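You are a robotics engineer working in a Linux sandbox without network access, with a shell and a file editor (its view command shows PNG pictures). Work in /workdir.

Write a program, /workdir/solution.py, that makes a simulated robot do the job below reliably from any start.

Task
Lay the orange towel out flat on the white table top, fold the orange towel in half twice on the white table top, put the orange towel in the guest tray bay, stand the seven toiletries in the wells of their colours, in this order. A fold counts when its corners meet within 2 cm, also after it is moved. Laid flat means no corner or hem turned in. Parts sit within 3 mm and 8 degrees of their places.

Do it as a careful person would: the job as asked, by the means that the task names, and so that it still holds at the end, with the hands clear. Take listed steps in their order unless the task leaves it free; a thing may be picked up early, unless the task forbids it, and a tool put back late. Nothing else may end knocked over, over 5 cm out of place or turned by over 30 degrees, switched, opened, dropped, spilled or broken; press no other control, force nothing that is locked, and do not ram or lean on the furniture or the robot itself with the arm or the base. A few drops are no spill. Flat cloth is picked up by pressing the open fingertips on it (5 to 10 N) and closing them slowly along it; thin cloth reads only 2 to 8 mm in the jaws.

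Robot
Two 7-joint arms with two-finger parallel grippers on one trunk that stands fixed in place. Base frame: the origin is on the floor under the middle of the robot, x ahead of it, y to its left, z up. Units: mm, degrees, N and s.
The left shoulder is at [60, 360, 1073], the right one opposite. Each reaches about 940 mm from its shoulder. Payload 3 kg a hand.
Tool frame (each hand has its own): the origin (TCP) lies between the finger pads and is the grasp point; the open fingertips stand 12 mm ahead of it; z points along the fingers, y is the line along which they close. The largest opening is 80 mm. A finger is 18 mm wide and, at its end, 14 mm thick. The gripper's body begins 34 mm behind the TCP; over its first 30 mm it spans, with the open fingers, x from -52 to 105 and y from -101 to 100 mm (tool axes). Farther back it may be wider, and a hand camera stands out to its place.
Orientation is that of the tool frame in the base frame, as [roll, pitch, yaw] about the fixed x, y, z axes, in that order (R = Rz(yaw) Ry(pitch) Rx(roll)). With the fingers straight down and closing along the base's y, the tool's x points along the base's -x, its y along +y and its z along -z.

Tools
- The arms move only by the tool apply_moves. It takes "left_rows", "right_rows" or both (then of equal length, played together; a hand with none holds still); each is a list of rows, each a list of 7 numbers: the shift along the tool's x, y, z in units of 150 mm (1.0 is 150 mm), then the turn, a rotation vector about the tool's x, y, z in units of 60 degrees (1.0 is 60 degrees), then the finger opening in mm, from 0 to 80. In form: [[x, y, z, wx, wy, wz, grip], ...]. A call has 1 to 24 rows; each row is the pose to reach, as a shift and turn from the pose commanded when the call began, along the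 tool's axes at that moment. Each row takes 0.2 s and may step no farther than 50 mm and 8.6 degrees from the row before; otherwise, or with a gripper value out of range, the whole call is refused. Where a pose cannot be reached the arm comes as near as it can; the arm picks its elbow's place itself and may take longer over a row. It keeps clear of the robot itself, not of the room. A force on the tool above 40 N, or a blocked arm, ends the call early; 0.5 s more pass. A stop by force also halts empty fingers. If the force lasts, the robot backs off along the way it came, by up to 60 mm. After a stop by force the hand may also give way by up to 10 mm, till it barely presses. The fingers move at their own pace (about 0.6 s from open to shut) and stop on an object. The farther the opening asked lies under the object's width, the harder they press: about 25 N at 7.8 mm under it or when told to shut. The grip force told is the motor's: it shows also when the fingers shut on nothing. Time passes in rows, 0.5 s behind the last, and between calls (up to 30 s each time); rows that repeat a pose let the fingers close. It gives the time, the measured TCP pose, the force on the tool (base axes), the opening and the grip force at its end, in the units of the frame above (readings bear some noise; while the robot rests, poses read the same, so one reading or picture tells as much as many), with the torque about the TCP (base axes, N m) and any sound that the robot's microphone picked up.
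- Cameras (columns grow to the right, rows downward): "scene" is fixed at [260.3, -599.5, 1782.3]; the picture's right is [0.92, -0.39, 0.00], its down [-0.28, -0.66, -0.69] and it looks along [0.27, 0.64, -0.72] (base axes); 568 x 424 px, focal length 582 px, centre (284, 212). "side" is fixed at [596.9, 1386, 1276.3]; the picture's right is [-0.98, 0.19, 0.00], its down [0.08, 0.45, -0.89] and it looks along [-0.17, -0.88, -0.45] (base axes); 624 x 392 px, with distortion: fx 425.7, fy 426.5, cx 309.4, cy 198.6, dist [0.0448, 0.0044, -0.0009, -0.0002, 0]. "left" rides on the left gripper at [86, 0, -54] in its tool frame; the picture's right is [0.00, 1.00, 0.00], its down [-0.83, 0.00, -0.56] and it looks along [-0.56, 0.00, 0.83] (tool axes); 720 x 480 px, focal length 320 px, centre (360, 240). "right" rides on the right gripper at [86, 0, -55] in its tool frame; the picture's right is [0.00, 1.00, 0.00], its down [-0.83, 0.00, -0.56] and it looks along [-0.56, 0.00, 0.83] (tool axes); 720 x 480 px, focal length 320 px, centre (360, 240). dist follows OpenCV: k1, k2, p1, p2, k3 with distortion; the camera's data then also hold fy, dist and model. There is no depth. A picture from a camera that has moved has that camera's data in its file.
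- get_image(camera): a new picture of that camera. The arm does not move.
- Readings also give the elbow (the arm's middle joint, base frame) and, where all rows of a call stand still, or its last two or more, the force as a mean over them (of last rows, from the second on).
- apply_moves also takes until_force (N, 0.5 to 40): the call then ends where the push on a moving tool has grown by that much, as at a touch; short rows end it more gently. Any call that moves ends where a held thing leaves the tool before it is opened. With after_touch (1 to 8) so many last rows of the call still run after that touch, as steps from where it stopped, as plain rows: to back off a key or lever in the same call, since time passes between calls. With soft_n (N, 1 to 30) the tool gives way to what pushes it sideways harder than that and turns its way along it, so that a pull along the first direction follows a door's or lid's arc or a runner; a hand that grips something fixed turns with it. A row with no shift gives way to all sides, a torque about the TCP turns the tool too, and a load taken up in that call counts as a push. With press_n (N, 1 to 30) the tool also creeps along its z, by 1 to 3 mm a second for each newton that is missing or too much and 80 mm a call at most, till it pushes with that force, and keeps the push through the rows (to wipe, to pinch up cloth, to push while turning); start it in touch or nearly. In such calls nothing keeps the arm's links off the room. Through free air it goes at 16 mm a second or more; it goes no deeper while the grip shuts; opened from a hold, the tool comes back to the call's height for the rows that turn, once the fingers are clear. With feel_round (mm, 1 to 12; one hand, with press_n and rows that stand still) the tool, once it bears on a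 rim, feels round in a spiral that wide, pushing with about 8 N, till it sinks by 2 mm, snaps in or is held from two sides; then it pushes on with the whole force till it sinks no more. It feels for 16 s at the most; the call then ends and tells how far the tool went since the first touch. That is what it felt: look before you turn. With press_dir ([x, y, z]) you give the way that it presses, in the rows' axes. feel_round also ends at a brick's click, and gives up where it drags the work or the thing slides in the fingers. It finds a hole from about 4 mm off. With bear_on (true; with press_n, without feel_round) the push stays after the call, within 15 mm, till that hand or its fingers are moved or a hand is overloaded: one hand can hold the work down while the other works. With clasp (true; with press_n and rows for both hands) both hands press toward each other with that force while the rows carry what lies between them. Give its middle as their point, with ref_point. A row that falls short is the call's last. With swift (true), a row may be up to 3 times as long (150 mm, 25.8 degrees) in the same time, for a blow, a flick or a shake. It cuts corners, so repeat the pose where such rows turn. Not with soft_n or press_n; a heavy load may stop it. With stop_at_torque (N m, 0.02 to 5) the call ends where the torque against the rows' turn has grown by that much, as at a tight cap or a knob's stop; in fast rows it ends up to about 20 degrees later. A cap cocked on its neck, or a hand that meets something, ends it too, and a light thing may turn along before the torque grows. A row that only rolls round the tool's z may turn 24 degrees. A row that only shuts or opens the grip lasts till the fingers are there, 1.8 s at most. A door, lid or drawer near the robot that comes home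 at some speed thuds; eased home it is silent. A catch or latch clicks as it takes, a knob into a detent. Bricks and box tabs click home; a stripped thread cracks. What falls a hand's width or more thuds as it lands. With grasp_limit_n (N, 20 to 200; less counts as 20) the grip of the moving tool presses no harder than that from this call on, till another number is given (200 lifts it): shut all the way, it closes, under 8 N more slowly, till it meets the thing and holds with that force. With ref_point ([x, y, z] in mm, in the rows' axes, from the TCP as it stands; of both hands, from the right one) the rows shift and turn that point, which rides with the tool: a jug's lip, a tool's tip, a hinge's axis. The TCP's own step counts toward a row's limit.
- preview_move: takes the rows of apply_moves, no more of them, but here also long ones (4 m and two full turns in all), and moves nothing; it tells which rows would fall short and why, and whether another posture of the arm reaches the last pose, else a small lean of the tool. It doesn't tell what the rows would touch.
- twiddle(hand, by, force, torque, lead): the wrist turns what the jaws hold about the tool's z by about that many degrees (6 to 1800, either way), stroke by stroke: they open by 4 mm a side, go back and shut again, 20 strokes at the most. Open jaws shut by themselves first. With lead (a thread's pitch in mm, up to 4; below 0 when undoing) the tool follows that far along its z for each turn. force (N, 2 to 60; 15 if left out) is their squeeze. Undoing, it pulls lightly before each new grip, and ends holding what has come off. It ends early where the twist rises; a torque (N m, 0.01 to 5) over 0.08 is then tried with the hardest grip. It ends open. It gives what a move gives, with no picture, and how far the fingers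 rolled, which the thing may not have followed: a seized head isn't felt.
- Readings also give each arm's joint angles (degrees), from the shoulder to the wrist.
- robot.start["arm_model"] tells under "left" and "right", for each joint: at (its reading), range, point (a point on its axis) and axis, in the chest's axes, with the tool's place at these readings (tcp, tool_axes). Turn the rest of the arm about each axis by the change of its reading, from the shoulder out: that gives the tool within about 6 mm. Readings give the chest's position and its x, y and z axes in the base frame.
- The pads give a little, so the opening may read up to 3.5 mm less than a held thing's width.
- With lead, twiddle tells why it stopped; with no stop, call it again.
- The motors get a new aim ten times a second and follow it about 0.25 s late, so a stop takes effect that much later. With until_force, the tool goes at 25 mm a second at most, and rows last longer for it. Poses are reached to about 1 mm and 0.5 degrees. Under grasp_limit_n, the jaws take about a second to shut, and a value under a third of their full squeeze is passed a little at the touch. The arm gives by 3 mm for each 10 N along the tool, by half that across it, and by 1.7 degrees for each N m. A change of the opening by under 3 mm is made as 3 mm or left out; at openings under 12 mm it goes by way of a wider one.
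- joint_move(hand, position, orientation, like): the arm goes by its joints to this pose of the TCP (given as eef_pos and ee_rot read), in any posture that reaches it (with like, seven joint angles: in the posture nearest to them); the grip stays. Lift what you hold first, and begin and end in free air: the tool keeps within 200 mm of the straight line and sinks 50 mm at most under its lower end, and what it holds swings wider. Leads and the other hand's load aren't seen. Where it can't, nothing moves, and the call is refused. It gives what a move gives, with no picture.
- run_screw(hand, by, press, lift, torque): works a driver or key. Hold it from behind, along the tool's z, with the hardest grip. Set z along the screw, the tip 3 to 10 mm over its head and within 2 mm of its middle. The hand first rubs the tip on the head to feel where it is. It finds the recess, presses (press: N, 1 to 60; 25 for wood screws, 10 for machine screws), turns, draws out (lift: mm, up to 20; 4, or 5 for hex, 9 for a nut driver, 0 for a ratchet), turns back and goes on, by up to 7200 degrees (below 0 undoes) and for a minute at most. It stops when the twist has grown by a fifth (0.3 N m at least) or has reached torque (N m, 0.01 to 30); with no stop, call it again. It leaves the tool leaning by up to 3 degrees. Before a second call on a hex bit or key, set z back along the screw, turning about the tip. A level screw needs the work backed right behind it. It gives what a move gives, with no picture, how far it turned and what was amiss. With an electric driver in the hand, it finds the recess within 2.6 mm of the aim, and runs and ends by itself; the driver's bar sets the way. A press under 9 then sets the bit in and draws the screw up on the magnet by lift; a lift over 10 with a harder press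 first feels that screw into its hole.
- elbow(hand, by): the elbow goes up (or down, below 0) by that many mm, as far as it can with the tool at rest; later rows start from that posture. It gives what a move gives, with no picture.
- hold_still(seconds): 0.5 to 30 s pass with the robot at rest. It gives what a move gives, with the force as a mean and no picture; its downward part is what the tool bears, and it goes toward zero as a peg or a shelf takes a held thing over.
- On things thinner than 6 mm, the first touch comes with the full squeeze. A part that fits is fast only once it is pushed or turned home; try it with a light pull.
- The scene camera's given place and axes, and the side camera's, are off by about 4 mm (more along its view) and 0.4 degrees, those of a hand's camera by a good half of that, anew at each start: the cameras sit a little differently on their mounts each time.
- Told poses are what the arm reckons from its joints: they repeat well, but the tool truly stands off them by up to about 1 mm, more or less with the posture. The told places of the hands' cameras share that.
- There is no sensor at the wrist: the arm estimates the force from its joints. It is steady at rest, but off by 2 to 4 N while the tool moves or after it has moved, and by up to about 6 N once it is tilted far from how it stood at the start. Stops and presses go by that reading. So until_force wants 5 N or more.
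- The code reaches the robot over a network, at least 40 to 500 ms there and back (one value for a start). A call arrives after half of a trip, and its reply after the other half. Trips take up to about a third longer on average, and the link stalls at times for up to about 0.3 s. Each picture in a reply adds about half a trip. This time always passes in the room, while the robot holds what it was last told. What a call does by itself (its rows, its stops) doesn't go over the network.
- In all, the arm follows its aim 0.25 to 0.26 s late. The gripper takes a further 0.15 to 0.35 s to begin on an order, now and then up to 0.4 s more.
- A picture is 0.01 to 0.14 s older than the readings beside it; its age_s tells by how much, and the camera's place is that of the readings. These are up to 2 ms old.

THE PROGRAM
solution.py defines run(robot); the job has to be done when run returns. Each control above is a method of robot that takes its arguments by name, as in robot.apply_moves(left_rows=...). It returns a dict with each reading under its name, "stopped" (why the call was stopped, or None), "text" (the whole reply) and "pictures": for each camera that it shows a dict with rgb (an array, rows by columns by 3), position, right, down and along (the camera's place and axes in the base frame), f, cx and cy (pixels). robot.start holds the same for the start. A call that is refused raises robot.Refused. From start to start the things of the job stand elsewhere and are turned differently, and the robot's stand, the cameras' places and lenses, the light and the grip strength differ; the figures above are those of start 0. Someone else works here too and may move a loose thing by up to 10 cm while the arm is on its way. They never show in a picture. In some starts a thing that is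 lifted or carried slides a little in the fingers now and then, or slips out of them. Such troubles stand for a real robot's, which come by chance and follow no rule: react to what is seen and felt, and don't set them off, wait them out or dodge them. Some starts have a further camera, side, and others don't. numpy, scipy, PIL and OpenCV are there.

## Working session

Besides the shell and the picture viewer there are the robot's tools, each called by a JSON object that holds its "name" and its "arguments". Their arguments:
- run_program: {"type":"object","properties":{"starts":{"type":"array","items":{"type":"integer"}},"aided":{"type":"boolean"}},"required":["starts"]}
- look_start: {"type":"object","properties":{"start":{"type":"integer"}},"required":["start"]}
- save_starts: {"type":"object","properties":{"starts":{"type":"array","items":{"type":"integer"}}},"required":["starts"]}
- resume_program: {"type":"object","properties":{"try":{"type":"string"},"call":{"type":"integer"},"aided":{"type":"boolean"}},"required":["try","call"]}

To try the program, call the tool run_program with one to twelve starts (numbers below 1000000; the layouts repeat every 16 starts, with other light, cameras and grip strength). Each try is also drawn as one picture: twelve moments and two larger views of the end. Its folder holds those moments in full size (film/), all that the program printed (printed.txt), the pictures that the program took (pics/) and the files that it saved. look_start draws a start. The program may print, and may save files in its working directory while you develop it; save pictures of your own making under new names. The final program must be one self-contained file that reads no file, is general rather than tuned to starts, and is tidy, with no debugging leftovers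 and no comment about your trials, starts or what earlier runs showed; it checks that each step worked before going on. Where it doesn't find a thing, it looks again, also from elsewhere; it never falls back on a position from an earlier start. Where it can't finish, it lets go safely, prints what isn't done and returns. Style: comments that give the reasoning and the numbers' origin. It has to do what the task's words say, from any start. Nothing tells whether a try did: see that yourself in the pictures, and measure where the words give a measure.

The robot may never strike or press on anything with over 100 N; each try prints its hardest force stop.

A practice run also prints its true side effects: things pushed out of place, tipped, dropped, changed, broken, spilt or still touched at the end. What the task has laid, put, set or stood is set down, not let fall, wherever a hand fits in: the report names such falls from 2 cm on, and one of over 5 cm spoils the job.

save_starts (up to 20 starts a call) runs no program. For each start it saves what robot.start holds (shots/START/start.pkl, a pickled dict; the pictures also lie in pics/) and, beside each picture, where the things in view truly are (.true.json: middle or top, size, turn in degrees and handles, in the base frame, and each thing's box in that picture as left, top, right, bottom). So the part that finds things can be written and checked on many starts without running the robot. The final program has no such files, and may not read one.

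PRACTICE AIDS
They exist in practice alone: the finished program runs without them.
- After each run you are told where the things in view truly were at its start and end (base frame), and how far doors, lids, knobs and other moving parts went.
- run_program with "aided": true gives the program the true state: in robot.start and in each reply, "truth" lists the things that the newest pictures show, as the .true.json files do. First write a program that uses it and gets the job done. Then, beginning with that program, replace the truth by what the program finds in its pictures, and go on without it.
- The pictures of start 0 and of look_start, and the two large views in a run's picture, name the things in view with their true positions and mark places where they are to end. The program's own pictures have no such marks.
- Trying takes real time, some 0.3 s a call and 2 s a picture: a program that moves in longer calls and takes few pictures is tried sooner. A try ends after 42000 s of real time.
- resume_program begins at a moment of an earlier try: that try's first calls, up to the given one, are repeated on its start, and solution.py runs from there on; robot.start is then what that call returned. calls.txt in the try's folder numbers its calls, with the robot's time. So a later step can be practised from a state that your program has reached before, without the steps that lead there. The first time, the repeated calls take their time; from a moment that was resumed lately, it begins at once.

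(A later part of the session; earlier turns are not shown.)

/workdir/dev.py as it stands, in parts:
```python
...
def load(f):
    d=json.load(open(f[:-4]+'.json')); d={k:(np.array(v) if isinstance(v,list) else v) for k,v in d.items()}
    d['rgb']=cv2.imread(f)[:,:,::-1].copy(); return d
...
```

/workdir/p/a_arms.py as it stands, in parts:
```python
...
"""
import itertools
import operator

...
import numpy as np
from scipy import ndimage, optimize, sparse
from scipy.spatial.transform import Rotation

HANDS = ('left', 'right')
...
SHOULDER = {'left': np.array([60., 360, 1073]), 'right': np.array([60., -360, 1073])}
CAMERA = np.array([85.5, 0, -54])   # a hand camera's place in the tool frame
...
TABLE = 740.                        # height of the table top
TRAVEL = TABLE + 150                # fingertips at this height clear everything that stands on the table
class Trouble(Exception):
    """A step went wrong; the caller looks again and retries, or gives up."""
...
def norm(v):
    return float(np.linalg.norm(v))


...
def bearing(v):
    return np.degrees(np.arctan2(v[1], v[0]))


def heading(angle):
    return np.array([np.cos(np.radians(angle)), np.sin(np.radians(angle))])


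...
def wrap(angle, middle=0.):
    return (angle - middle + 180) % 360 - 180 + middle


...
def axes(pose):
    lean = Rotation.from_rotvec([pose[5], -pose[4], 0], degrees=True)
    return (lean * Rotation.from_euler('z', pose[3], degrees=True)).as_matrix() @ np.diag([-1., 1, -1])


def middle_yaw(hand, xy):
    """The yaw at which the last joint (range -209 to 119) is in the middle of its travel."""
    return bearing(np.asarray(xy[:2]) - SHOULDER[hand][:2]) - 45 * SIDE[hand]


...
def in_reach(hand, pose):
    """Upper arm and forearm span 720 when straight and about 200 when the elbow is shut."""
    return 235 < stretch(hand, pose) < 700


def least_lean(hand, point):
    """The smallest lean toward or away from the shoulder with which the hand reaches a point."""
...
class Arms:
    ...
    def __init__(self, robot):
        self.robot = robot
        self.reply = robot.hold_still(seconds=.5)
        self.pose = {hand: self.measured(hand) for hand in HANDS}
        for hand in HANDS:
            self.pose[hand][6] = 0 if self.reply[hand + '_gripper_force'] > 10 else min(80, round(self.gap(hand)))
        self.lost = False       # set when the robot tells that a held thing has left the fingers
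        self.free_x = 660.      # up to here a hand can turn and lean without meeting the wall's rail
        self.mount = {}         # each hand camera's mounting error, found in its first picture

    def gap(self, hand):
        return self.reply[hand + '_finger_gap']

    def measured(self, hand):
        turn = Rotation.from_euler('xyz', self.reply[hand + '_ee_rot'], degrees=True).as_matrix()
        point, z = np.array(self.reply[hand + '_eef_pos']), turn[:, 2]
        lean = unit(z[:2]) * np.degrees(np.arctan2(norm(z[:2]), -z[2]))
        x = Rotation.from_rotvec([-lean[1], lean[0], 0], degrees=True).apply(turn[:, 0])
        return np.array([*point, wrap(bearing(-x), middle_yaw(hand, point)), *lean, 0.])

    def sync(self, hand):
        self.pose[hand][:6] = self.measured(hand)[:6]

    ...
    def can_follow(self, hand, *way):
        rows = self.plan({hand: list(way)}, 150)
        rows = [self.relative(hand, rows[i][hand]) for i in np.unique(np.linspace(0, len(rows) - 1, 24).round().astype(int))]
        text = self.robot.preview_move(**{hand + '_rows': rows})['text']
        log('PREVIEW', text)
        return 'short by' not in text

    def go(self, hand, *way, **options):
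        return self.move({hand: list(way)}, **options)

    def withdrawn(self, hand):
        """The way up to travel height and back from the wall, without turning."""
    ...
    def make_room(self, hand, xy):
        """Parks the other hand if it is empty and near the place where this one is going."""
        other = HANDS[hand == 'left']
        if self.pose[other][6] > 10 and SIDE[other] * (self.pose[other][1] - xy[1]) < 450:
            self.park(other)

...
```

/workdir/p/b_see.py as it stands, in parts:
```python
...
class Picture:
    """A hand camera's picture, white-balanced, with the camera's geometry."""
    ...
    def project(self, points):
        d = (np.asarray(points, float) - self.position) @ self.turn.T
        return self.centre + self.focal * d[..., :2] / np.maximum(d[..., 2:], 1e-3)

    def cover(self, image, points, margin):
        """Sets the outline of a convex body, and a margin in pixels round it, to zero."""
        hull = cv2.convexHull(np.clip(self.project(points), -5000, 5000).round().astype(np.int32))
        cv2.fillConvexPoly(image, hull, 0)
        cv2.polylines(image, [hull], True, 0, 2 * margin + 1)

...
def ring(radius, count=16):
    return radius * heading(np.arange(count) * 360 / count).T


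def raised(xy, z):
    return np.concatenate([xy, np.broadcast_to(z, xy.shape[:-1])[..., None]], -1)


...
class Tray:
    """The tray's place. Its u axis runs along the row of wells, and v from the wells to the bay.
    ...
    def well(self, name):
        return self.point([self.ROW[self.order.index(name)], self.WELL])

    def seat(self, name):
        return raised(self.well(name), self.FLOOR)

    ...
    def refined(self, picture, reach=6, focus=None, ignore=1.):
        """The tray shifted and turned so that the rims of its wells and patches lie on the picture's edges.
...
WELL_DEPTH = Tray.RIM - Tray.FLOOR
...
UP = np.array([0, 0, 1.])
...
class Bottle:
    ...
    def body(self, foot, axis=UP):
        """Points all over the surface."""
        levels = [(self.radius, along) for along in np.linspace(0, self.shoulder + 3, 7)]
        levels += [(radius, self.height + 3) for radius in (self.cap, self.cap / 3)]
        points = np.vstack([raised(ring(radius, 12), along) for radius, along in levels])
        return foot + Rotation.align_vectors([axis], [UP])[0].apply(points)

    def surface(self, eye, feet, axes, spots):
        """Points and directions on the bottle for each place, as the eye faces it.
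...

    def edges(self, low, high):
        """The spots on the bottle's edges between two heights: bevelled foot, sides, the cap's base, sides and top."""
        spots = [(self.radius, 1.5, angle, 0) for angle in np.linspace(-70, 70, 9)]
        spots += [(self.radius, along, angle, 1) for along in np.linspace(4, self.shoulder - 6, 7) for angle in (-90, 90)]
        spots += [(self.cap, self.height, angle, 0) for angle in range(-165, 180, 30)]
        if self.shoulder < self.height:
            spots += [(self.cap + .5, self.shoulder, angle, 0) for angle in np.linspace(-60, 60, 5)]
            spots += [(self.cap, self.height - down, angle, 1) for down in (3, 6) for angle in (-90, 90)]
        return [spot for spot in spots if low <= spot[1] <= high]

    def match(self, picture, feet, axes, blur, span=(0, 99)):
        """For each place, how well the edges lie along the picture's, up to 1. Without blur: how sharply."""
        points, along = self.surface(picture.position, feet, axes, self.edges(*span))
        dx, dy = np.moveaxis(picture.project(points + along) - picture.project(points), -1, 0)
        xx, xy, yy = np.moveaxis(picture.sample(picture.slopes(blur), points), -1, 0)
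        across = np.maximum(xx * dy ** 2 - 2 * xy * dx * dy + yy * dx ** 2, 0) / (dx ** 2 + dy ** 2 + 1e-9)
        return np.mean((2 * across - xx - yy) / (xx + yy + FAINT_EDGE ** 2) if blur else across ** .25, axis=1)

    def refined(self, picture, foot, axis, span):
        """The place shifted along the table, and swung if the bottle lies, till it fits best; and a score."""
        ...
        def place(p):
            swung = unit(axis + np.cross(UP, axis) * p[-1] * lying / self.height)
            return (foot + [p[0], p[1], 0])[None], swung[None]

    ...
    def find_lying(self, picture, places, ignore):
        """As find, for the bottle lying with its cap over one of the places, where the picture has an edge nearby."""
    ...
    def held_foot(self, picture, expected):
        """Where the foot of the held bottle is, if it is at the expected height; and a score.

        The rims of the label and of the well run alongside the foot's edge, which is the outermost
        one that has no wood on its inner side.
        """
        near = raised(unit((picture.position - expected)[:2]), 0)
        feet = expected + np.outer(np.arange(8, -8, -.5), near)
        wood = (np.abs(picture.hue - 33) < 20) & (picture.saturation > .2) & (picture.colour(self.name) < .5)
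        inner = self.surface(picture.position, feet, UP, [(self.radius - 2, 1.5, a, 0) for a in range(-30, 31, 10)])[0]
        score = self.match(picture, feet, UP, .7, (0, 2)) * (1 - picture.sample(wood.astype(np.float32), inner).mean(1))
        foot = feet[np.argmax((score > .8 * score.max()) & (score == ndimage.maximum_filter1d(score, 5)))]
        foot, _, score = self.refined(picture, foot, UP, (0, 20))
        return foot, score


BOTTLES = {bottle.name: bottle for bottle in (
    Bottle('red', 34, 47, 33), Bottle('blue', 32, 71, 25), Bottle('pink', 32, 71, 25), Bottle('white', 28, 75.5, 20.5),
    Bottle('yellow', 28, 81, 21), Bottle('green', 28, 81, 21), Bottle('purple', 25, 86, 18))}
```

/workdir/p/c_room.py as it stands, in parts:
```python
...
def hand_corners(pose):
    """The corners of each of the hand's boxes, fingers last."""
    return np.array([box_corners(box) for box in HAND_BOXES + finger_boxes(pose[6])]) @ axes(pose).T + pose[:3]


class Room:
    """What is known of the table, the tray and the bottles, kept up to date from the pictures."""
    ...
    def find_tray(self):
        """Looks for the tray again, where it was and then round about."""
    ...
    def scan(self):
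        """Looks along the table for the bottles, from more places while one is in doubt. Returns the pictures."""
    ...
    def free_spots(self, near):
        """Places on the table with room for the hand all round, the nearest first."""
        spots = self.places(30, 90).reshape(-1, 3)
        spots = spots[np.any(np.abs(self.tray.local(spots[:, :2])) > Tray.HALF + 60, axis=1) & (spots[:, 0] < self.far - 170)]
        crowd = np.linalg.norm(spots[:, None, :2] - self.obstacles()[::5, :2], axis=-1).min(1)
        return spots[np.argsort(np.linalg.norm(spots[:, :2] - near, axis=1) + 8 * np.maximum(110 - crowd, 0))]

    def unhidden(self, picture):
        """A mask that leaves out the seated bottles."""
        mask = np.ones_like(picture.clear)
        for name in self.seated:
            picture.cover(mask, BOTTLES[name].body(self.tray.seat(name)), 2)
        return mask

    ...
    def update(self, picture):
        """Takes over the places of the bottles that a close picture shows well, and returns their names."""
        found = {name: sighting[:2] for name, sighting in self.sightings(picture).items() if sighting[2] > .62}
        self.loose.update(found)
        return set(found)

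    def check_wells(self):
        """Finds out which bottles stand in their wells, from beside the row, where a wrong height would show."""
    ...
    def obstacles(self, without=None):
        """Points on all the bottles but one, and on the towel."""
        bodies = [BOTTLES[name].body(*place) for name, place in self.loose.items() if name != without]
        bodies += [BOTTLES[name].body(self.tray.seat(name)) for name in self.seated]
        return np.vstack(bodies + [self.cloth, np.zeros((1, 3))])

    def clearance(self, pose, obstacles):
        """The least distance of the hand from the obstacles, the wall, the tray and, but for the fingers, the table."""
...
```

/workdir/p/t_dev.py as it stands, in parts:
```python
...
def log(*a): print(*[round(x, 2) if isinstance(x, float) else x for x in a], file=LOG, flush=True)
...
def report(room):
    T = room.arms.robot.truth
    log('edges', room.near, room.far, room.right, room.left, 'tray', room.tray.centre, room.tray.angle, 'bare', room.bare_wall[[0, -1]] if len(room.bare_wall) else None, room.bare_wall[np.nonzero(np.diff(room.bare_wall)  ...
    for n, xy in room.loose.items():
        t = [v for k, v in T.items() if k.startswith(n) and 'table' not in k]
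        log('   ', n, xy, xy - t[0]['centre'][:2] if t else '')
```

```bash
cd /workdir && cat p/e_bottles.py
```

```text
# ---------------------------------------------------------------- standing the bottles in their wells

PITCHES = (0, 12, -15, 22, -25, 30, -35, -45, -55)      # of the hand about its closing line; the camera rises below 0
WELL_DEPTH = Tray.RIM - Tray.FLOOR


def lifted(pose, by, grip=None):
    pose = pose + by * np.eye(7)[2]
    pose[6] = pose[6] if grip is None else grip
    return pose


class Stocker:
    """Stands the toiletries in their wells."""

    def __init__(self, room):
        self.room, self.arms = room, room.arms
        self.held = None        # (hand, bottle, pitch) while a bottle is in the fingers

    @staticmethod
    def hold_height(bottle):
        """The pads take the body at its shoulder, so that the hand, 34 higher, clears the seated neighbours."""
        return 44 if bottle.shoulder == bottle.height else max(bottle.shoulder - 6, 58)

    def best_pose(self, hand, bottle, foot, pitch, spare, obstacles):
        """(cost, pose) of the best turn about the upright for holding a bottle there; `spare` is the extra opening."""
        best, point = (np.inf, None), foot + self.hold_height(bottle) * UP
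        for yaw in 10 * np.round(middle_yaw(hand, point) / 10) + np.arange(-140, 141, 10.):
            pose = np.array([*point, yaw, *(pitch * heading(yaw)), 2 * bottle.radius + spare])
            cost = abs(wrap(yaw)) / 30          # the wrist is most at ease with the camera on the robot's side
            if cost >= best[0] or not (in_reach(hand, pose) and in_reach(hand, lifted(pose, 90))):
                continue
            room = min(self.room.clearance(lifted(pose, by), obstacles) for by in (0, 30))
            # Nothing should stand between the camera and the bottle's foot.
            sight = point + axes(pose) @ CAMERA - foot
            share = np.clip((obstacles - foot - 30 * UP) @ sight / (sight @ sight), 0, 1)
            view = np.linalg.norm(obstacles - foot - 30 * UP - np.outer(share, sight), axis=1).min()
            cost += 2 * max(.7 * spare - room, 0) + max(13 - view, 0)
            if room > 2 and cost < best[0]:
                best = cost, pose
        return best

    def take_pose(self, hand, name, pitch):
        room = self.room
        return self.best_pose(hand, BOTTLES[name], raised(room.loose[name], TABLE), pitch, 20, room.obstacles(name))

    def put_pose(self, hand, name, pitch, obstacles):
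        return self.best_pose(hand, BOTTLES[name], raised(self.room.tray.well(name), Tray.FLOOR), pitch, 10, obstacles)

    def blocks(self, name):
        """Whether this bottle, once seated, would keep the hand from an empty well nearby."""
        room, order = self.room, self.room.tray.order
        seated = np.vstack([BOTTLES[n].body(room.tray.well(n), Tray.FLOOR) for n in room.seated | {name}])
        return not all(any(self.put_pose(hand, other, pitch, seated)[1] is not None for pitch in PITCHES for hand in HANDS)
                       for other in set(order) - room.seated if 0 < abs(order.index(other) - order.index(name)) < 3)

    def choose(self):
        """(name, hand, pitch) of the bottle that is easiest to take straight to its well, or None."""
        room, best = self.room, (np.inf, None)
        names = [name for name in room.loose if not self.blocks(name)]
        for pitch, name, hand in itertools.product(PITCHES, names, HANDS):
            cost = abs(pitch) / 2 + abs(room.loose[name][1] - SHOULDER[hand][1]) / 100
            if cost < best[0]:
                cost += self.take_pose(hand, name, pitch)[0]
            if cost < best[0]:
                cost += self.put_pose(hand, name, pitch, room.obstacles(name))[0]
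            if cost < best[0]:
                best = cost, (name, hand, pitch)
        return best[1]

    def travel(self, hand, pose):
        """Up, across and down to a pose, drawing back from the wall while the hand turns."""
        arms, start = self.arms, self.arms.pose[hand]
        z = TRAVEL + (20 if self.held else 0)       # a held bottle hangs up to 65 under the TCP
        arms.make_room(hand, pose)
        way = [lifted(p, max(z - p[2], 0), pose[6]) for p in (start, start, pose, pose)]
        way[0][6] = start[6]
        for p in way[1:3]:
            p[0] = min(p[0], self.room.far - 230)
            if not in_reach(hand, p):
                p[4:6] = least_lean(hand, p)
        self.carry(hand, *way, pose, pose)

    def carry(self, hand, *way, **options):
        stopped = self.arms.go(hand, *way, stop_if_lost=True, **options)
        if self.held and self.arms.gap(hand) < self.held[1].cap:
            self.held = None
            raise Trouble('a bottle slipped out of the fingers')
        return stopped

    def take(self, name, hand, pitch):
        arms, room, bottle = self.arms, self.room, BOTTLES[name]
        for _ in range(4):
            take = self.take_pose(hand, name, pitch)[1]
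            if take is None:
                raise Trouble(f'no clear way to grasp the {name} bottle')
            above = TABLE + 120 - take[2]           # the fingertips stay 20 over the tallest bottle
            self.travel(hand, lifted(take, above, 80))
            if name not in room.update(arms.picture(hand)):
                raise Trouble(f'the {name} bottle is not where it was')
            moved = norm(room.loose[name] - take[:2])
            take[:2] = room.loose[name]
            if moved < 12 and room.clearance(take, room.obstacles(name)) > 1:
                break
        else:
            raise Trouble(f'the {name} bottle keeps moving')
        arms.go(hand, lifted(take, above), lifted(take, above), lifted(take, 25), lifted(take, 6), take, step=20)
        arms.go(hand, dict(grip=0))
        if abs(arms.gap(hand) - 2 * bottle.radius + 1) > 3.5:
            arms.go(hand, take)
            arms.go(hand, lifted(take, above), step=25)
            raise Trouble(f'the fingers missed the {name} bottle')
        del room.loose[name]
        self.held = hand, bottle, pitch

    def let_go(self):
        hand, bottle, _ = self.held
        self.held = None
        here = self.arms.pose[hand]
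        self.arms.go(hand, lifted(here, 1), lifted(here, 1, 2 * bottle.radius + 10))
        here = self.arms.pose[hand]
        self.arms.go(hand, here, lifted(here, 15), lifted(here, 50), lifted(here, 90), step=25)

    def foot_offset(self, z):
        """How far the held bottle's foot, taken to be at height z, must go to be over its well."""
        arms, room, (hand, bottle, _) = self.arms, self.room, self.held
        picture, grasp = arms.picture(hand), arms.measured(hand)[:3]
        foot, match = bottle.held_foot(picture, grasp, z)
        if match < .3:
            foot = grasp[:2]
        ignore = np.ones_like(picture.clear)
        picture.cover(ignore, np.vstack([bottle.body(foot, z), bottle.body(grasp[:2], z + 30)]), 3)
        for name in room.seated:
            picture.cover(ignore, BOTTLES[name].body(room.tray.well(name), Tray.FLOOR), 3)
        tray = room.tray.refined(picture, 8, bottle.name, ignore)
        log('   foot', foot - grasp[:2], match, 'well', tray.well(bottle.name), tray.well(bottle.name) - room.tray.well(bottle.name), tray.match)
        if tray.match < .45:
            raise Trouble('the tray is not where it was')
        room.tray.centre += tray.well(bottle.name) - room.tray.well(bottle.name)
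        return tray.well(bottle.name) - foot

    def insert(self):
        """Lowers the held bottle into its well, which has only 1 mm of play all round."""
        arms, room, (hand, bottle, pitch) = self.arms, self.room, self.held
        put = self.put_pose(hand, bottle.name, pitch, room.obstacles())[1]
        if put is None:
            raise Trouble(f'no clear way to the {bottle.name} well')
        put[6] = 0
        # From over the seated bottles first, since the tray may have been moved; then from close by.
        self.travel(hand, lifted(put, 100))
        self.foot_offset(Tray.FLOOR + 100)
        put[:2] = room.tray.well(bottle.name)
        self.carry(hand, lifted(put, 100), lifted(put, 60), *[lifted(put, WELL_DEPTH + 14)] * 2, step=25)
        put[:2] += self.foot_offset(Tray.RIM + 14)
        # On the rim, the foot's height is certain and so is the next picture's offset; small hops cover the rest.
        for hop in [np.zeros(2)] * 2 + list(ring(1.4, 4)) + list(ring(2.4, 6)):
            put[:2] += hop
            self.carry(hand, *[lifted(put, max(arms.pose[hand][2] - put[2], WELL_DEPTH + 4))] * 2)
            self.carry(hand, lifted(put, -5), step=5, until_force=5)
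            reached = arms.measured(hand)
            log('   short', reached[2] - put[2])
            if reached[2] - put[2] < .6 * WELL_DEPTH:
                self.let_go()
                room.seated.add(bottle.name)
                return
            put[:2] = reached[:2] + np.clip(self.foot_offset(Tray.RIM), -6, 6)
            self.carry(hand, lifted(arms.pose[hand], 5))
        raise Trouble(f'the {bottle.name} bottle did not go into its well')

    def set_down(self):
        """Stands the held bottle on a free spot of the table."""
        arms, room, (hand, bottle, pitch) = self.arms, self.room, self.held
        for spot in room.free_spots(arms.pose[hand][:2]):
            cost, pose = self.best_pose(hand, bottle, raised(spot, TABLE), pitch, 20, room.obstacles())
            if cost < 8:
                break
        else:
            raise Trouble('no free spot for a bottle')
        self.travel(hand, lifted(pose, 18, 0))
        self.carry(hand, lifted(pose, -6, 0), step=5, until_force=5)
        self.let_go()
        room.loose[bottle.name] = spot

    def shift(self, names):
        """Moves one of these bottles to a free spot; returns its name."""
        for pitch, name, hand in itertools.product(PITCHES, names, HANDS):
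            if self.take_pose(hand, name, pitch)[0] < 20:
                self.take(name, hand, pitch)
                self.set_down()
                return name
        raise Trouble('no bottle can be grasped')

    def run(self):
        room, shifted, troubles = self.room, set(), 0
        while len(room.seated) < len(BOTTLES) and troubles < 8:
            try:
                if self.held:
                    self.set_down()
                    room.find_tray()
                if BOTTLES.keys() - room.seated - room.loose.keys():
                    room.scan()
                choice = self.choose()
                log('choice', choice)
                if choice:
                    self.take(*choice)
                    self.insert()
                else:
                    shifted.add(self.shift(room.loose.keys() - shifted))
            except Trouble as trouble:
                print(trouble); log('TROUBLE', trouble)
                troubles += 1
                room.loose = room.loose if self.held else {}
```

```bash
cd /workdir && grep -h "TRUTH" runs/026_*/log.txt | awk '{print $2,$3}' | sort | uniq -c | sort -rn | head -30; cat tv14.py; cat ds.py; cat dev.py
```

```text
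    307 red face
    206 blue shower
    162 yellow conditioner
     96 green shampoo
     87 white hand
     76 purple bath
     49 pink body
import sys,pickle,time
from ds import *
exec(open('p/a_arms.py').read()+open('p/b_see.py').read()+open('p/c_room.py').read())
np.set_printoptions(precision=1,suppress=True,linewidth=200)
D=pickle.load(open('v/d026.pkl','rb')); order=['red','white','purple','pink','blue','yellow','green']
mode=sys.argv[1]; good={}; bad={}; cnt={}
for e in D:
    if e['kind']!=('scan' if len(sys.argv)<3 else 'hover') or e['gap']<79 and mode=='stand': continue
    lying=[n for n in order if str(e['T'][n]['tilt'])=='90' and e['T'][n]['c'][2]>700]
    if mode=='stand' and e['call']>17 or mode=='lie' and not lying: continue
    cnt[e['run']]=cnt.get(e['run'],0)+1
    if cnt[e['run']]>7: continue
    r=Room(None); tc=e['tc']; r.near,r.far,r.right,r.left=tc[0]-328,tc[0]+328,tc[1]-598,tc[1]+598; r.tray=Tray(e['tray'],0,order)
    r.seated={m for m in order if abs(e['T'][m]['c'][1]-e['tray'][1]+118.6)<4 and e['T'][m]['c'][0]<e['tray'][0]+150}
    p=Picture(load(e['f']),e['gap'],e['mount']); places=r.places(3).reshape(-1,3); ig=r.unhidden(p)
    for i in range(7): p.cover(ig,r.tray.patch(i).reshape(-1,3),0)
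    for n in (set(order)-r.seated if mode=='stand' else set(lying)|({'white'}-r.seated)):
        b=BOTTLES[n]; c=e['T'][n]['c']; t=time.time()
        f,a,sc=b.find(p,places,UP,ig); t=time.time()-t
        uv=p.project(c); vis=0<uv[0]<720 and 0<uv[1]<480 and p.clear[int(uv[1]),int(uv[0])]>0
        if mode=='lie':
            t=time.time(); f2,a2,s2=b.find_lying(p,places,ig); print(e['run'][-2:],e['call'],n,'LYING' if n in lying else 'up','vis',vis,'stand',round(sc,2),'lie',round(s2,2),f2+a2*b.height/2-c,round(bearing(a2)),round(time.time()-t,1)); continue
        err=norm(f[:2]-c[:2])
        if err<12: good.setdefault(n,[]).append((round(sc,2),round(err,1)))
        elif sc>0:
            bad.setdefault(n,[]).append(round(sc,2))
            if sc>.45: print('false',e['run'][-2:],e['call'],n,f,c,round(sc,2),vis)
for n in good:
    g=np.array(good[n]); print(n,len(g),'true scores',np.sort(g[:,0])[:6].round(2).tolist(),'median',np.median(g[:,0]),'err',np.percentile(g[g[:,0]>.5,1],[50,90,100]),'false',[float(x) for x in sorted(bad.get(n,[0]))[-4:]])
"""Pairs each picture of a run with the log's state at that moment."""
import re,glob,json,os,numpy as np
from dev import *
def arr(s): return np.array([float(x) for x in s.replace(',',' ').split()])
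def events(run):
    s=int(run.split('start')[1]); pics=[f for f in sorted(glob.glob(run+'/pics/*.png')) if not os.path.basename(f).startswith('000')]
    T={k.split()[0]:dict(c=np.array(v['centre']),tilt=0) for k,v in things(s%16).items() if 'centre' in v and 'table' not in k and 'towel' not in k and 'bay' not in k}
    lines=open(run+'/log.txt').read().split('\n'); st={}; k=0; out=[]; choice=None; seated=set()
    for i,l in enumerate(lines):
        if l.startswith('choice ('): choice=eval(l[7:])
        m=re.match(r'\s+TRUTH (\w+) .*\[(.*)\] (\S+)',l)
        if m and m.group(1) in T or m and m.group(1)=='bamboo': T=dict(T); T[m.group(1)]=dict(c=arr(m.group(2)),tilt=m.group(3))
        for m in re.finditer(r'([LR]) \[([^\]]*)\] \[([^\]]*)\] F \[[^\]]*\] gap (\S+)',l): st=dict(st); st[m.group(1)]=(arr(m.group(2)),arr(m.group(3)),float(m.group(4)))
        m=re.match(r"\[(\d+)\] get_i.*'(\w+)'\}",l)
        if m:
            h=m.group(2); nxt=[x for x in lines[i+1:i+4] if 'TRUTH' not in x]
            out.append(dict(run=run,call=int(m.group(1)),f=pics[k],hand=h,tcp=st[h[0].upper()][0],rot=st[h[0].upper()][1],gap=st[h[0].upper()][2],T=T,choice=choice,next=nxt[0],prev=[x for x in lines[i-4:i] if 'TRUTH' not in x][-1] if i>4 else '')); assert h in pics[k]; k+=1
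    return out
import json,cv2,numpy as np,pickle,glob,os
def load(f):
    d=json.load(open(f[:-4]+'.json')); d={k:(np.array(v) if isinstance(v,list) else v) for k,v in d.items()}
    d['rgb']=cv2.imread(f)[:,:,::-1].copy(); return d
def things(s):
    T={}
    for f in glob.glob(f'shots/{s}/pics/*.true.json'):
        for t in json.load(open(f))['things']: T[t['name']]=t
    return T
def proj(p,X):
    d=np.asarray(X,float)-p['position']; z=d@p['along']
    return np.stack([p['cx']+p['f']*(d@p['right'])/z,p['cy']+p['f']*(d@p['down'])/z],-1)
def ortho(p,x0,x1,y0,y1,z=743,s=1.):
    X,Y=np.meshgrid(np.arange(x0,x1,s),np.arange(y0,y1,s),indexing='ij')
    uv=proj(p,np.stack([X,Y,np.full(X.shape,z)],-1)).astype(np.float32)-.5
    return cv2.remap(p['rgb'],uv[...,0],uv[...,1],cv2.INTER_CUBIC)
```

```bash
cd /workdir && cat > p/e_bottles.py <<'EOF'


# ---------------------------------------------------------------- standing the bottles in their wells

PITCHES = (0, 12, -15, 22, -25, 30, -35, -45, -55)      # of the hand about its closing line; the camera rises below 0
LYING_PITCH = 20        # the most at which the camera still clears the table when the TCP is at a lying bottle
SKIM = 12               # a carried bottle keeps this close over what is under it, so that a slip does no harm


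def lifted(pose, by, grip=None):
    pose = pose + by * np.eye(7)[2]
    pose[6] = pose[6] if grip is None else grip
    return pose


def pitched(point, yaw, pitch, grip):
    return np.array([*point, yaw, *(pitch * heading(yaw)), grip])


class Stocker:
    """Stands the toiletries in their wells."""

    def __init__(self, room):
        self.room, self.arms = room, room.arms
        self.hand = self.bottle = self.pitch = None     # bottle is None unless one is in the fingers
        self.hang = 0.          # from the TCP to the held bottle's foot

    # ---- choosing poses

    @staticmethod
    def hold_height(bottle):
        """The pads take the body at its shoulder, so that the hand, 34 higher, clears the seated neighbours."""
        return 44 if bottle.shoulder == bottle.height else max(bottle.shoulder - 6, 58)

    def above(self, pose, by, grip=None):
        """The pose raised; near the wall, a hand that leans toward it also backs off along its fingers."""
        pose = lifted(pose, by, grip)
        if pose[0] > self.arms.free_x:
            pose[0] -= by * max(np.tan(np.radians(pose[4])), 0)
        return pose

    def best_pose(self, hand, bottle, point, pitch, spare, obstacles, yaws=None, hang=0):
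        """(cost, pose) of the best yaw for holding a bottle at a point; `spare` is the opening beyond its width."""
        best, middle = (np.inf, None), middle_yaw(hand, point)
        for yaw in wrap(np.arange(0, 360, 10.) if yaws is None else np.array(yaws), middle):
            pose = pitched(point, yaw, pitch, 2 * bottle.radius + spare)
            cost = abs(wrap(yaw)) / 30          # the wrist is most at ease with the camera on the robot's side
            way = [self.above(pose, by) for by in (0, 30, 60, 95)]
            if cost >= best[0] or abs(yaw - middle) > 145 or not all(in_reach(hand, p) for p in way):
                continue
            room = min(self.room.clearance(p, obstacles) for p in way)
            cost += 2 * max(.7 * spare - room, 0)
            if hang:        # nothing should stand between the camera and the foot when it is over its well
                foot = point - (hang - WELL_DEPTH - 10) * UP
                sight = point + axes(pose) @ CAMERA - foot
                share = np.clip((obstacles - foot) @ sight / (sight @ sight), 0, 1)
                cost += max(13 - np.linalg.norm(obstacles - foot - np.outer(share, sight), axis=1).min(), 0)
            if room > 2 and cost < best[0]:
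                best = cost, pose
        return best

    def take_pose(self, hand, name, pitch):
        room, bottle = self.room, BOTTLES[name]
        foot, axis = room.loose[name]
        if axis[2] > .5:
            return self.best_pose(hand, bottle, foot + self.hold_height(bottle) * UP, pitch, 20, room.obstacles(name))
        # A lying bottle is held just under its shoulder, and high enough for the fingertips to clear the floor.
        point = foot + (bottle.shoulder - 10) * axis + max(16.5 - bottle.radius, 0) * UP
        yaws = [bearing(-axis)] + [bearing(axis)] * (pitch != LYING_PITCH)
        return self.best_pose(hand, bottle, point, pitch, 16, room.obstacles(name), yaws)

    def put_pose(self, hand, name, pitch, obstacles):
        hang = self.hold_height(BOTTLES[name])
        return self.best_pose(hand, BOTTLES[name], self.room.tray.seat(name) + hang * UP, pitch, 10, obstacles, hang=hang)

    def blocks(self, name):
        """Whether this bottle, once seated, would keep the hand from an empty well nearby."""
        room, order = self.room, self.room.tray.order
        seated = np.vstack([BOTTLES[n].body(room.tray.seat(n)) for n in room.seated | {name}])
        return not all(any(self.put_pose(hand, other, pitch, seated)[1] is not None for pitch in PITCHES for hand in HANDS)
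                       for other in set(order) - room.seated if 0 < abs(order.index(other) - order.index(name)) < 3)

    def choose(self, handicaps):
        """(name, hand, pitch) of the standing bottle that is easiest to take straight to its well, or None."""
        room, best = self.room, (np.inf, None)
        names = [name for name, (_, axis) in room.loose.items() if axis[2] > .5 and not self.blocks(name)]
        for pitch, name, hand in itertools.product(PITCHES, names, HANDS):
            cost = abs(pitch) / 2 + abs(room.loose[name][0][1] - SHOULDER[hand][1]) / 100 + handicaps[name, hand, pitch]
            if cost < best[0]:
                cost += self.take_pose(hand, name, pitch)[0]
            if cost < best[0]:
                cost += self.put_pose(hand, name, pitch, room.obstacles(name))[0]
            if cost < best[0]:
                best = cost, (name, hand, pitch)
        return best[1]

    # ---- moving

    def travel(self, hand, pose):
        """Up, across and down to a pose, drawing back from the wall while the hand turns."""
        arms = self.arms
        arms.make_room(hand, pose)
        over = self.above(pose, max(TRAVEL - pose[2], 0))
        turned = over.copy()
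        turned[0] = min(over[0], arms.free_x)
        if not in_reach(hand, turned):
            turned[4:6] = least_lean(hand, turned)
        self.carry(hand, *arms.withdrawn(hand), turned, over, pose, pose)

    def carry(self, hand, *way, **options):
        arms = self.arms
        stopped = arms.go(hand, *way, stop_if_lost=True, **options)
        if self.bottle and (arms.gap(hand) < 2 * self.bottle.radius - 5 or 'left the' in (stopped or '')):
            self.room.upset = True
            self.let_go(80)
            raise Trouble('a bottle slipped out of the fingers')
        return stopped

    def low_way(self, goal):
        """Poses that take the held bottle to the goal round the other things rather than high over them."""
        arms, room, start = self.arms, self.room, self.arms.pose[self.hand]
        # How low hand and bottle reach within each distance of the TCP, whatever their yaw.
        corners = hand_corners(lifted(start, 0, 2 * self.bottle.radius)) - start[:3]
        shape = np.linspace(corners[:, :, None], corners[:, None], 6).reshape(-1, 3)
        shape = np.vstack([shape, [self.bottle.radius, 0, -self.hang]])
        distances = np.arange(0, 330., 5)
        lowest = np.array([shape[np.hypot(*shape[:, :2].T) + 14 > d, 2].min(initial=500) for d in distances])
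        places = room.places(12, 0)
        xy, floor = places[..., :2].reshape(-1, 2), places[..., 2].ravel()
        things = np.vstack([room.obstacles(), places.reshape(-1, 3)[floor > TABLE]])
        height = np.full(len(xy), TABLE + self.hang)
        for thing in things:
            height = np.maximum(height, thing[2] - np.interp(np.hypot(*(xy - thing[:2]).T), distances, lowest))
        # Height costs; so do the table's edges, the wall, the towel and the limits of the arm's reach.
        reach = np.linalg.norm(xy - SHOULDER[self.hand][:2], axis=1)
        edge = np.minimum.reduce([xy[:, 0] - room.near, xy[:, 1] - room.right, room.left - xy[:, 1]])
        cost = (1 + (height - floor - self.hang) / 8 + 4 * (edge < 60) + 4 * (xy[:, 0] > arms.free_x)
                + 4 * ((floor > TABLE) & (floor != Tray.RIM)) + 100 * ((reach < 300) | (reach > 760)))
        pairs = spatial.cKDTree(xy).query_pairs(28, output_type='ndarray').T
        graph = sparse.coo_matrix((cost[pairs].sum(0) * np.linalg.norm(xy[pairs[0]] - xy[pairs[1]], axis=1), pairs),
                                  shape=(len(xy),) * 2)
        back = self.above(start, 60)
        first, last = (np.linalg.norm(xy - pose[:2], axis=1).argmin() for pose in (back, goal))
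        toward = sparse.csgraph.dijkstra(graph, False, last, True)[1]
        path = [first]
        while path[-1] != last:
            path.append(toward[path[-1]])
        path = [first] + path + [last]
        zs = ndimage.maximum_filter1d(height[path], 3) + SKIM
        points = raised(np.vstack([start[:2], xy[path[1:-1]], goal[:2]]), zs)
        # The hand turns along the way, but not beside the wall.
        turning = np.cumsum(points[:, 0] < arms.free_x + 25) + 1e-6
        yaws = start[3] + (goal[3] - start[3]) * (turning - turning[0]) / max(turning[-1] - turning[0], 1)
        return [pitched(point, yaw, self.pitch, 0) for point, yaw in zip(points, yaws)] + [lifted(goal, zs[-1] - goal[2])]

    def bring(self, goal):
        self.arms.make_room(self.hand, goal)
        way = self.low_way(lifted(goal, 0, 0))
        self.carry(self.hand, *way, way[-1], step=28)

    def take(self, name, hand, pitch):
        arms, room, bottle = self.arms, self.room, BOTTLES[name]
        take = self.take_pose(hand, name, pitch)[1]
        for _ in range(5):
            if take is None:
                raise Trouble(f'no clear way to grasp the {name} bottle')
            rise = max(TABLE + 120 - take[2], 50)       # the fingertips stay 20 over the tallest bottle
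            self.travel(hand, self.above(take, rise, 80))
            foot, axis = room.loose.pop(name)
            if name not in room.update(arms.picture(hand), name, foot) or (room.loose[name][1][2] - axis[2]) ** 2 > .5:
                raise Trouble(f'the {name} bottle is not where it was')
            planned, take = take, self.take_pose(hand, name, pitch)[1]
            if take is None or norm(take[:3] - planned[:3]) > 12 or abs(take[3] - planned[3]) > 35:
                continue
            arms.go(hand, *[self.above(take, rise)] * 2)
            if not arms.go(hand, self.above(take, 25), take, step=10, until_force=6):
                break
            arms.go(hand, self.above(take, rise), step=20)
        else:
            raise Trouble(f'the {name} bottle keeps moving')
        arms.go(hand, dict(grip=0))
        foot, axis = room.loose.pop(name)
        self.hand, self.bottle, self.pitch = hand, bottle, pitch
        self.hang = (arms.measured(hand)[:3] - foot) @ axis
        if abs(arms.gap(hand) - 2 * bottle.radius + 1) > 3.5:
            self.let_go()
            raise Trouble(f'the fingers missed the {name} bottle')
        return axis

    def let_go(self, opening=None):
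        opening, self.bottle = opening or 2 * self.bottle.radius + 10, None
        self.arms.sync(self.hand)
        here = self.arms.pose[self.hand]
        self.arms.go(self.hand, lifted(here, 1), lifted(here, 1, opening))
        self.arms.go(self.hand, *[self.above(here, by, opening) for by in (1, 15, 50, 90)], step=25)

    def lower(self, pose):
        """Goes down to a pose or till the bottle touches; returns how much higher the hand stayed."""
        self.carry(self.hand, lifted(pose, -6, 0), step=5, until_force=5)
        return self.arms.measured(self.hand)[2] - pose[2]

    # ---- the wells

    def foot_offset(self):
        """How far the held bottle's foot must go to be over its well; also corrects the tray's place."""
        arms, room, bottle = self.arms, self.room, self.bottle
        picture, expected = arms.picture(self.hand), arms.measured(self.hand)[:3] - self.hang * UP
        foot, match = bottle.held_foot(picture, expected)
        foot = foot if match > .3 else expected
        ignore = room.unhidden(picture)
        picture.cover(ignore, np.vstack([bottle.body(foot), bottle.body(expected + 30 * UP)]), 3)
        tray = room.tray.refined(picture, 8, bottle.name, ignore)
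        log('   foot', foot - expected, match, 'well', tray.well(bottle.name), tray.well(bottle.name) - room.tray.well(bottle.name), tray.match)
        if tray.match < .35:
            raise Trouble('the tray is not where it was')
        if tray.match > .5:
            room.tray.centre += tray.well(bottle.name) - room.tray.well(bottle.name)
        return room.tray.well(bottle.name) - foot[:2]

    def insert(self):
        """Lowers the held bottle into its well, which has only 1 mm of play all round."""
        arms, room, hand, name = self.arms, self.room, self.hand, self.bottle.name
        put = self.put_pose(hand, name, self.pitch, room.obstacles())[1]
        if put is None:
            raise Trouble(f'no clear way to the {name} well')
        put[2], put[6] = Tray.FLOOR + self.hang, 0
        self.bring(put)
        if arms.pose[hand][2] > put[2] + WELL_DEPTH + 25:     # the well must be seen before going down between bottles
            self.foot_offset()
            put[:2] = room.tray.well(name)
        doubts = 0
        for hop in [np.zeros(2)] * 2 + list(ring(1.4, 4)) + list(ring(2.4, 6)):
            # The foot's edge is told from the well's best when it is about 14 over the rim.
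            self.carry(hand, *[lifted(put, WELL_DEPTH + 14)] * 3, step=20)
            put[:2] += np.clip(self.foot_offset(), -10, 10) + hop
            self.carry(hand, lifted(put, WELL_DEPTH + 14), *[lifted(put, WELL_DEPTH + 8)] * 2)
            short = self.lower(put)
            if 7 < short < 15:      # cocked in the well's mouth: rock it
                self.carry(hand, *[arms.pose[hand] + [*shift, 0, 0, 0, 0, 0] for shift in (*ring(1.5, 6), (0, 0))])
                short = self.lower(put)
            log('   short', short)
            # The bottle may have slid in the fingers; a depth that repeats is the well's floor.
            doubts += short < 15
            if short < 7 or doubts > 1:
                self.let_go()
                room.seated.add(name)
                return
            if short > 15:
                self.hang += np.clip(short - WELL_DEPTH, -5, 12)
                put[2] = Tray.FLOOR + self.hang
        raise Trouble(f'the {name} bottle did not go into its well')

    # ---- the table

    def set_down(self):
        """Stands the held bottle on a free spot of the table."""
        room, bottle = self.room, self.bottle
        for spot in room.free_spots(self.arms.pose[self.hand][:2]):
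            cost, pose = self.best_pose(self.hand, bottle, spot + self.hang * UP, self.pitch, 20, room.obstacles())
            if cost < 8:
                self.bring(pose)
                self.lower(lifted(pose, -10))
                self.let_go()
                room.loose[bottle.name] = spot, UP
                return
        raise Trouble('no free spot for a bottle')

    def shift(self, names):
        """Moves one of these standing bottles to a free spot; returns its name."""
        for pitch, name, hand in itertools.product(PITCHES, names, HANDS):
            if self.take_pose(hand, name, pitch)[0] < 20:
                self.take(name, hand, pitch)
                self.set_down()
                return name
        raise Trouble('no bottle can be grasped')

    def stand_up(self, name):
        """Stands a lying bottle on its foot; if it lies awkwardly for that, lays it handier for the next time."""
        arms, room, bottle = self.arms, self.room, BOTTLES[name]
        hands = sorted(HANDS, key=lambda hand: abs(room.loose[name][0][1] - SHOULDER[hand][1]))
        for pitch, hand in itertools.product((LYING_PITCH, 0, -20, -40), hands):
            if self.take_pose(hand, name, pitch)[1] is not None:
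                break
        else:
            raise Trouble(f'the lying {name} bottle cannot be grasped')
        axis = self.take(name, hand, pitch)
        held = arms.pose[hand]
        if pitch == LYING_PITCH:
            # A quarter turn about the closing line; the squat jar rights itself from less, and the hand needs that room.
            height, pitch = self.hang + 2, pitch - (86 if self.hang > 45 else 70)
            yaws = (-90, 90, -110, 110, -70, 70)
        else:
            height = held[2] - room.floor(held[:2])
            yaws = np.array([-90, 90]) + bearing(axis) - held[3]
        self.carry(hand, self.above(held, 20), self.above(held, 110), step=25)
        for spot in room.free_spots(held[:2])[:60]:
            pose = self.best_pose(hand, bottle, spot + height * UP, pitch, 16, room.obstacles(), yaws)[1]
            if pose is None:
                continue
            way = [pitched(spot + 140 * UP, pose[3], self.pitch, 0), lifted(pose, 140 - height, 0), lifted(pose, 15, 0)]
            if arms.can_follow(hand, *arms.withdrawn(hand), *way, pose):
                arms.make_room(hand, spot)
                self.carry(hand, *arms.withdrawn(hand), *way, step=30)
                break
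        else:
            pose = held
            self.carry(hand, self.above(held, 15), step=25)
        self.lower(lifted(pose, -4))
        self.let_go(2 * bottle.radius + 16)
        room.loose.clear()

    def recover(self):
        """Puts down what is held after a step has failed, and forgets what may no longer be true."""
        if self.bottle:
            self.set_down()
            self.room.find_tray()
        self.room.loose.clear()

    def run(self):
        room, shifted, handicaps, failed = self.room, set(), collections.Counter(), False
        for _ in range(30):
            choice = None
            try:
                if failed:
                    self.recover()
                    failed = False
                if len(room.seated) == len(BOTTLES):
                    room.check_wells()
                    if len(room.seated) == len(BOTTLES):
                        return
                if BOTTLES.keys() - room.seated - room.loose.keys():
                    room.scan()
                choice = self.choose(handicaps)
                lying = [name for name, (_, axis) in room.loose.items() if axis[2] < .5]
                log('choice', choice, lying)
                if choice:
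                    self.take(*choice)
                    self.insert()
                elif lying:
                    self.stand_up(min(lying, key=handicaps.__getitem__))
                elif room.loose.keys() - shifted:
                    shifted.add(self.shift(room.loose.keys() - shifted))
                else:
                    room.upset = True
                    room.check_wells()
                    shifted.clear()
            except Trouble as trouble:
                print(trouble); log('TROUBLE', trouble)
                failed = True
                handicaps[choice] += 6
        raise Trouble('not every toiletry stands in its well')
EOF
python3 - <<'EOF'
import re
p='/workdir/p/a_arms.py'; s=open(p).read()
s=s.replace("import itertools\n","import collections\nimport itertools\n").replace("from scipy import ndimage, optimize, sparse\n","from scipy import ndimage, optimize, sparse, spatial\n")
open(p,'w').write(s)
p='/workdir/p/t_dev.py'; s=open(p).read()
s=s.replace("for n, xy in room.loose.items():","for n, (xy, ax) in room.loose.items():").replace("log('   ', n, xy, xy - t[0]['centre'][:2] if t else '')","log('   ', n, xy, ax, xy[:2] - t[0]['centre'][:2] if t else '')")
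open(p,'w').write(s)
EOF
python3 tv14.py lie 2>&1 | tail -50
```

```text
32 158 white LYING vis True stand 0.44 lie 0.48 [ 40.  656.2   0. ] -91 1.7
32 162 white LYING vis False stand 0.49 lie 0.47 [477.7 593.1   0. ] 48 1.5
32 165 white LYING vis False stand 0.36 lie 0.41 [450.6 568.1   0. ] -148 1.9
32 167 white LYING vis False stand 0.35 lie 0.62 [426.4 459.9   0. ] 173 1.3
32 169 white LYING vis True stand 0.38 lie 0.63 [418.8 476.1   0. ] -171 1.3
32 172 white LYING vis True stand 0.33 lie 0.49 [11.4  0.8  0. ] 3 1.6
32 176 white LYING vis False stand 0.48 lie 0.45 [488.8 588.1   0. ] 72 1.5
34 58 green LYING vis True stand 0.33 lie 0.45 [12.  -7.4  0. ] 145 0.2
34 58 white up vis False stand 0.4 lie 0.61 [180.5 -36.9 -25. ] -139 1.7
34 60 green LYING vis True stand 0.41 lie 0.69 [-0.   0.4  0. ] 146 0.2
34 60 white up vis True stand 0.73 lie 0.48 [   2.8 -243.5  -19. ] 158 1.6
34 62 green LYING vis True stand 0.07 lie 0.46 [3.  9.8 0. ] 151 0.1
34 62 white up vis True stand 0.74 lie 0.49 [ 339.9 -382.   -25. ] 128 1.7
34 64 green LYING vis True stand 0.32 lie 0.66 [ 0.7 -0.7  0. ] 146 0.2
34 64 white up vis True stand 0.78 lie 0.52 [   2.3 -246.   -19. ] 162 1.7
34 66 green LYING vis True stand 0.32 lie 0.45 [0.9 0.  0. ] 147 0.2
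34 66 white up vis True stand 0.59 lie 0.5 [   0.1 -252.9  -19. ] 149 1.1
34 68 green LYING vis False stand 0.0 lie 0.0 [-265.  -282.    20.5] 0 0.1
34 68 white up vis True stand 0.73 lie 0.55 [ 11.6 -31.5 -25. ] 118 1.3
34 70 green LYING vis False stand 0.0 lie 0.0 [-265.  -282.    20.5] 0 0.1
34 70 white up vis True stand 0.36 lie 0.46 [ 304.3 -171.4  -25. ] -66 1.5
37 164 red LYING vis False stand 0.0 lie 0.0 [-595.  -220.     6.5] 0 0.1
41 98 white up vis True stand 0.66 lie 0.46 [121.4 -12.3 -25. ] -149 1.5
41 98 blue LYING vis True stand 0.32 lie 0.77 [-3.9 -9.1  0. ] -111 0.2
41 100 white up vis True stand 0.72 lie 0.43 [ 94.6  -2.5 -25. ] -16 1.5
41 100 blue LYING vis True stand 0.23 lie 0.7 [-4.4 -3.5  0. ] -107 0.2
41 102 white up vis True stand 0.6 lie 0.48 [ 11.1 162.5 -25. ] -112 1.7
41 102 blue LYING vis True stand 0.08 lie 0.61 [-2.6 -0.1  0. ] 70 0.2
41 104 white up vis True stand 0.38 lie 0.51 [-112.9  396.4  -25. ] -44 1.6
41 104 blue LYING vis False stand 0.0 lie 0.0 [-415.  -523.    19.5] 0 0.0
41 106 white up vis True stand 0.62 lie 0.51 [ 13.4   9.3 -25. ] -147 1.1
41 106 blue LYING vis True stand 0.33 lie 0.77 [-4.5 -5.6  0. ] -111 0.2
41 108 white up vis False stand 0.39 lie 0.39 [ 98.5  13.8 -25. ] 150 1.5
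41 108 blue LYING vis False stand 0.0 lie 0.14 [-10.5 -18.6   0. ] -46 0.1
41 110 white up vis False stand 0.41 lie 0.65 [ 14.9 178.5 -25. ] 58 1.6
41 110 blue LYING vis True stand 0.2 lie 0.81 [-0.6  1.3  0. ] 68 0.2
42 234 red LYING vis False stand 0.0 lie 0.0 [-101.   -86.     6.5] 0 0.1
42 236 red LYING vis False stand 0.0 lie 0.0 [-101.   -86.     6.5] 0 0.1
42 238 red LYING vis False stand 0.0 lie 0.0 [-101.   -86.     6.5] 0 0.1
42 240 red LYING vis True stand 0.18 lie 0.67 [-2.8 -1.7  0. ] 175 0.1
42 242 red LYING vis True stand 0.58 lie 0.62 [-2.  -1.5  0. ] 7 0.1
42 252 red LYING vis False stand 0.0 lie 0.0 [-105.   -75.     6.5] 0 0.1
42 254 red LYING vis False stand 0.0 lie 0.0 [-105.   -75.     6.5] 0 0.1
```

```bash
cd /workdir && cat > tv15.py <<'EOF'
import sys,pickle,time
from ds import *
exec(open('p/a_arms.py').read()+open('p/b_see.py').read()+open('p/c_room.py').read())
np.set_printoptions(precision=1,suppress=True,linewidth=200)
D=pickle.load(open('v/d026.pkl','rb')); order=['red','white','purple','pink','blue','yellow','green']
tiles=[]
for e in D:
    if e['kind']!='scan': continue
    lying=[n for n in order if str(e['T'][n]['tilt'])=='90' and e['T'][n]['c'][2]>700]
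    if not lying: continue
    p=Picture(load(e['f']),e['gap'],e['mount'])
    for n in lying:
        c=e['T'][n]['c']; uv=p.project(c); vis=10<uv[0]<710 and 10<uv[1]<470 and p.clear[int(uv[1]),int(uv[0])]>0
        if not vis or sum(t[0]==e['run'] for t in tiles)>=5: continue
        tc=e['tc']; r=Room(None); r.near,r.far,r.right,r.left=tc[0]-328,tc[0]+328,tc[1]-598,tc[1]+598; r.tray=Tray(e['tray'],0,order)
        places=r.places(3).reshape(-1,3); places=places[np.linalg.norm(places[:,:2]-c[:2],axis=1)<80]
        b=BOTTLES[n]; f,a,s=b.find_lying(p,places,1.)
        s2=b.refined(p,f+b.height*a,-a,(0,99))[2]
        im=cv2.getRectSubPix(load(e['f'])['rgb'][:,:,::-1].copy(),(111,111),tuple(map(float,np.round(uv)))); im=cv2.resize(im,None,fx=2.5,fy=2.5,interpolation=cv2.INTER_CUBIC)
        for q in (p.project(b.surface(p.position,f[None],a[None],b.edges(0,99,True))[0][0])-np.round(uv)+55.5)*2.5: cv2.circle(im,tuple(q.astype(int).tolist()),1,(0,0,255),-1)
        cv2.putText(im,f"{e['run'][-2:]} {e['call']} {s:.2f} {s2:.2f} {bearing(a):.0f}",(3,15),0,.5,(0,0,0),1); tiles.append((e['run'],im))
ims=[t[1] for t in tiles]
while len(ims)%5: ims.append(ims[0]*0)
cv2.imwrite('v/m.jpg',np.vstack([np.hstack(ims[i:i+5]) for i in range(0,len(ims),5)]))
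EOF
python3 - <<'EOF'
p='/workdir/p/b_see.py'; s=open(p).read()
old=s[s.index("    def edges(self, low, high):"):s.index("    def match(self, picture, feet, axes, blur")]
new='''    def edges(self, low, high, lying=False):
        """The spots on the bottle's edges between two heights: bevelled foot, sides, the cap's base, sides and top."""
        spots = [(self.radius, 1.5, angle, 0) for angle in np.linspace(-70, 70, 9)]
        spots += [(self.radius, along, angle, 1) for along in np.linspace(4, self.shoulder - 6, 7) for angle in (-90, 90)]
        spots += [(self.cap, self.height, angle, 0) for angle in (range(-75, 90, 25) if lying else range(-165, 180, 30))]
        if self.shoulder < self.height:
            spots += [(self.cap + .5, self.shoulder, angle, 0) for angle in np.linspace(-60, 60, 5)]
            spots += [(self.cap, self.height - down, angle, 1) for down in (3, 6, 9, 12)[:2 + 2 * lying] for angle in (-90, 90)]
        return [spot for spot in spots if low <= spot[1] <= high]

'''
s=s.replace(old,new).replace("self.edges(*span))","self.edges(*span, abs(axes[0, 2]) < .5))")
s=s.replace("score = self.match(picture, feet, UP, .7, (0, 2))","score = self.match(picture, feet, UP[None], .7, (0, 2))")
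open(p,'w').write(s)
EOF
python3 tv15.py
```

```text
(no output)
```

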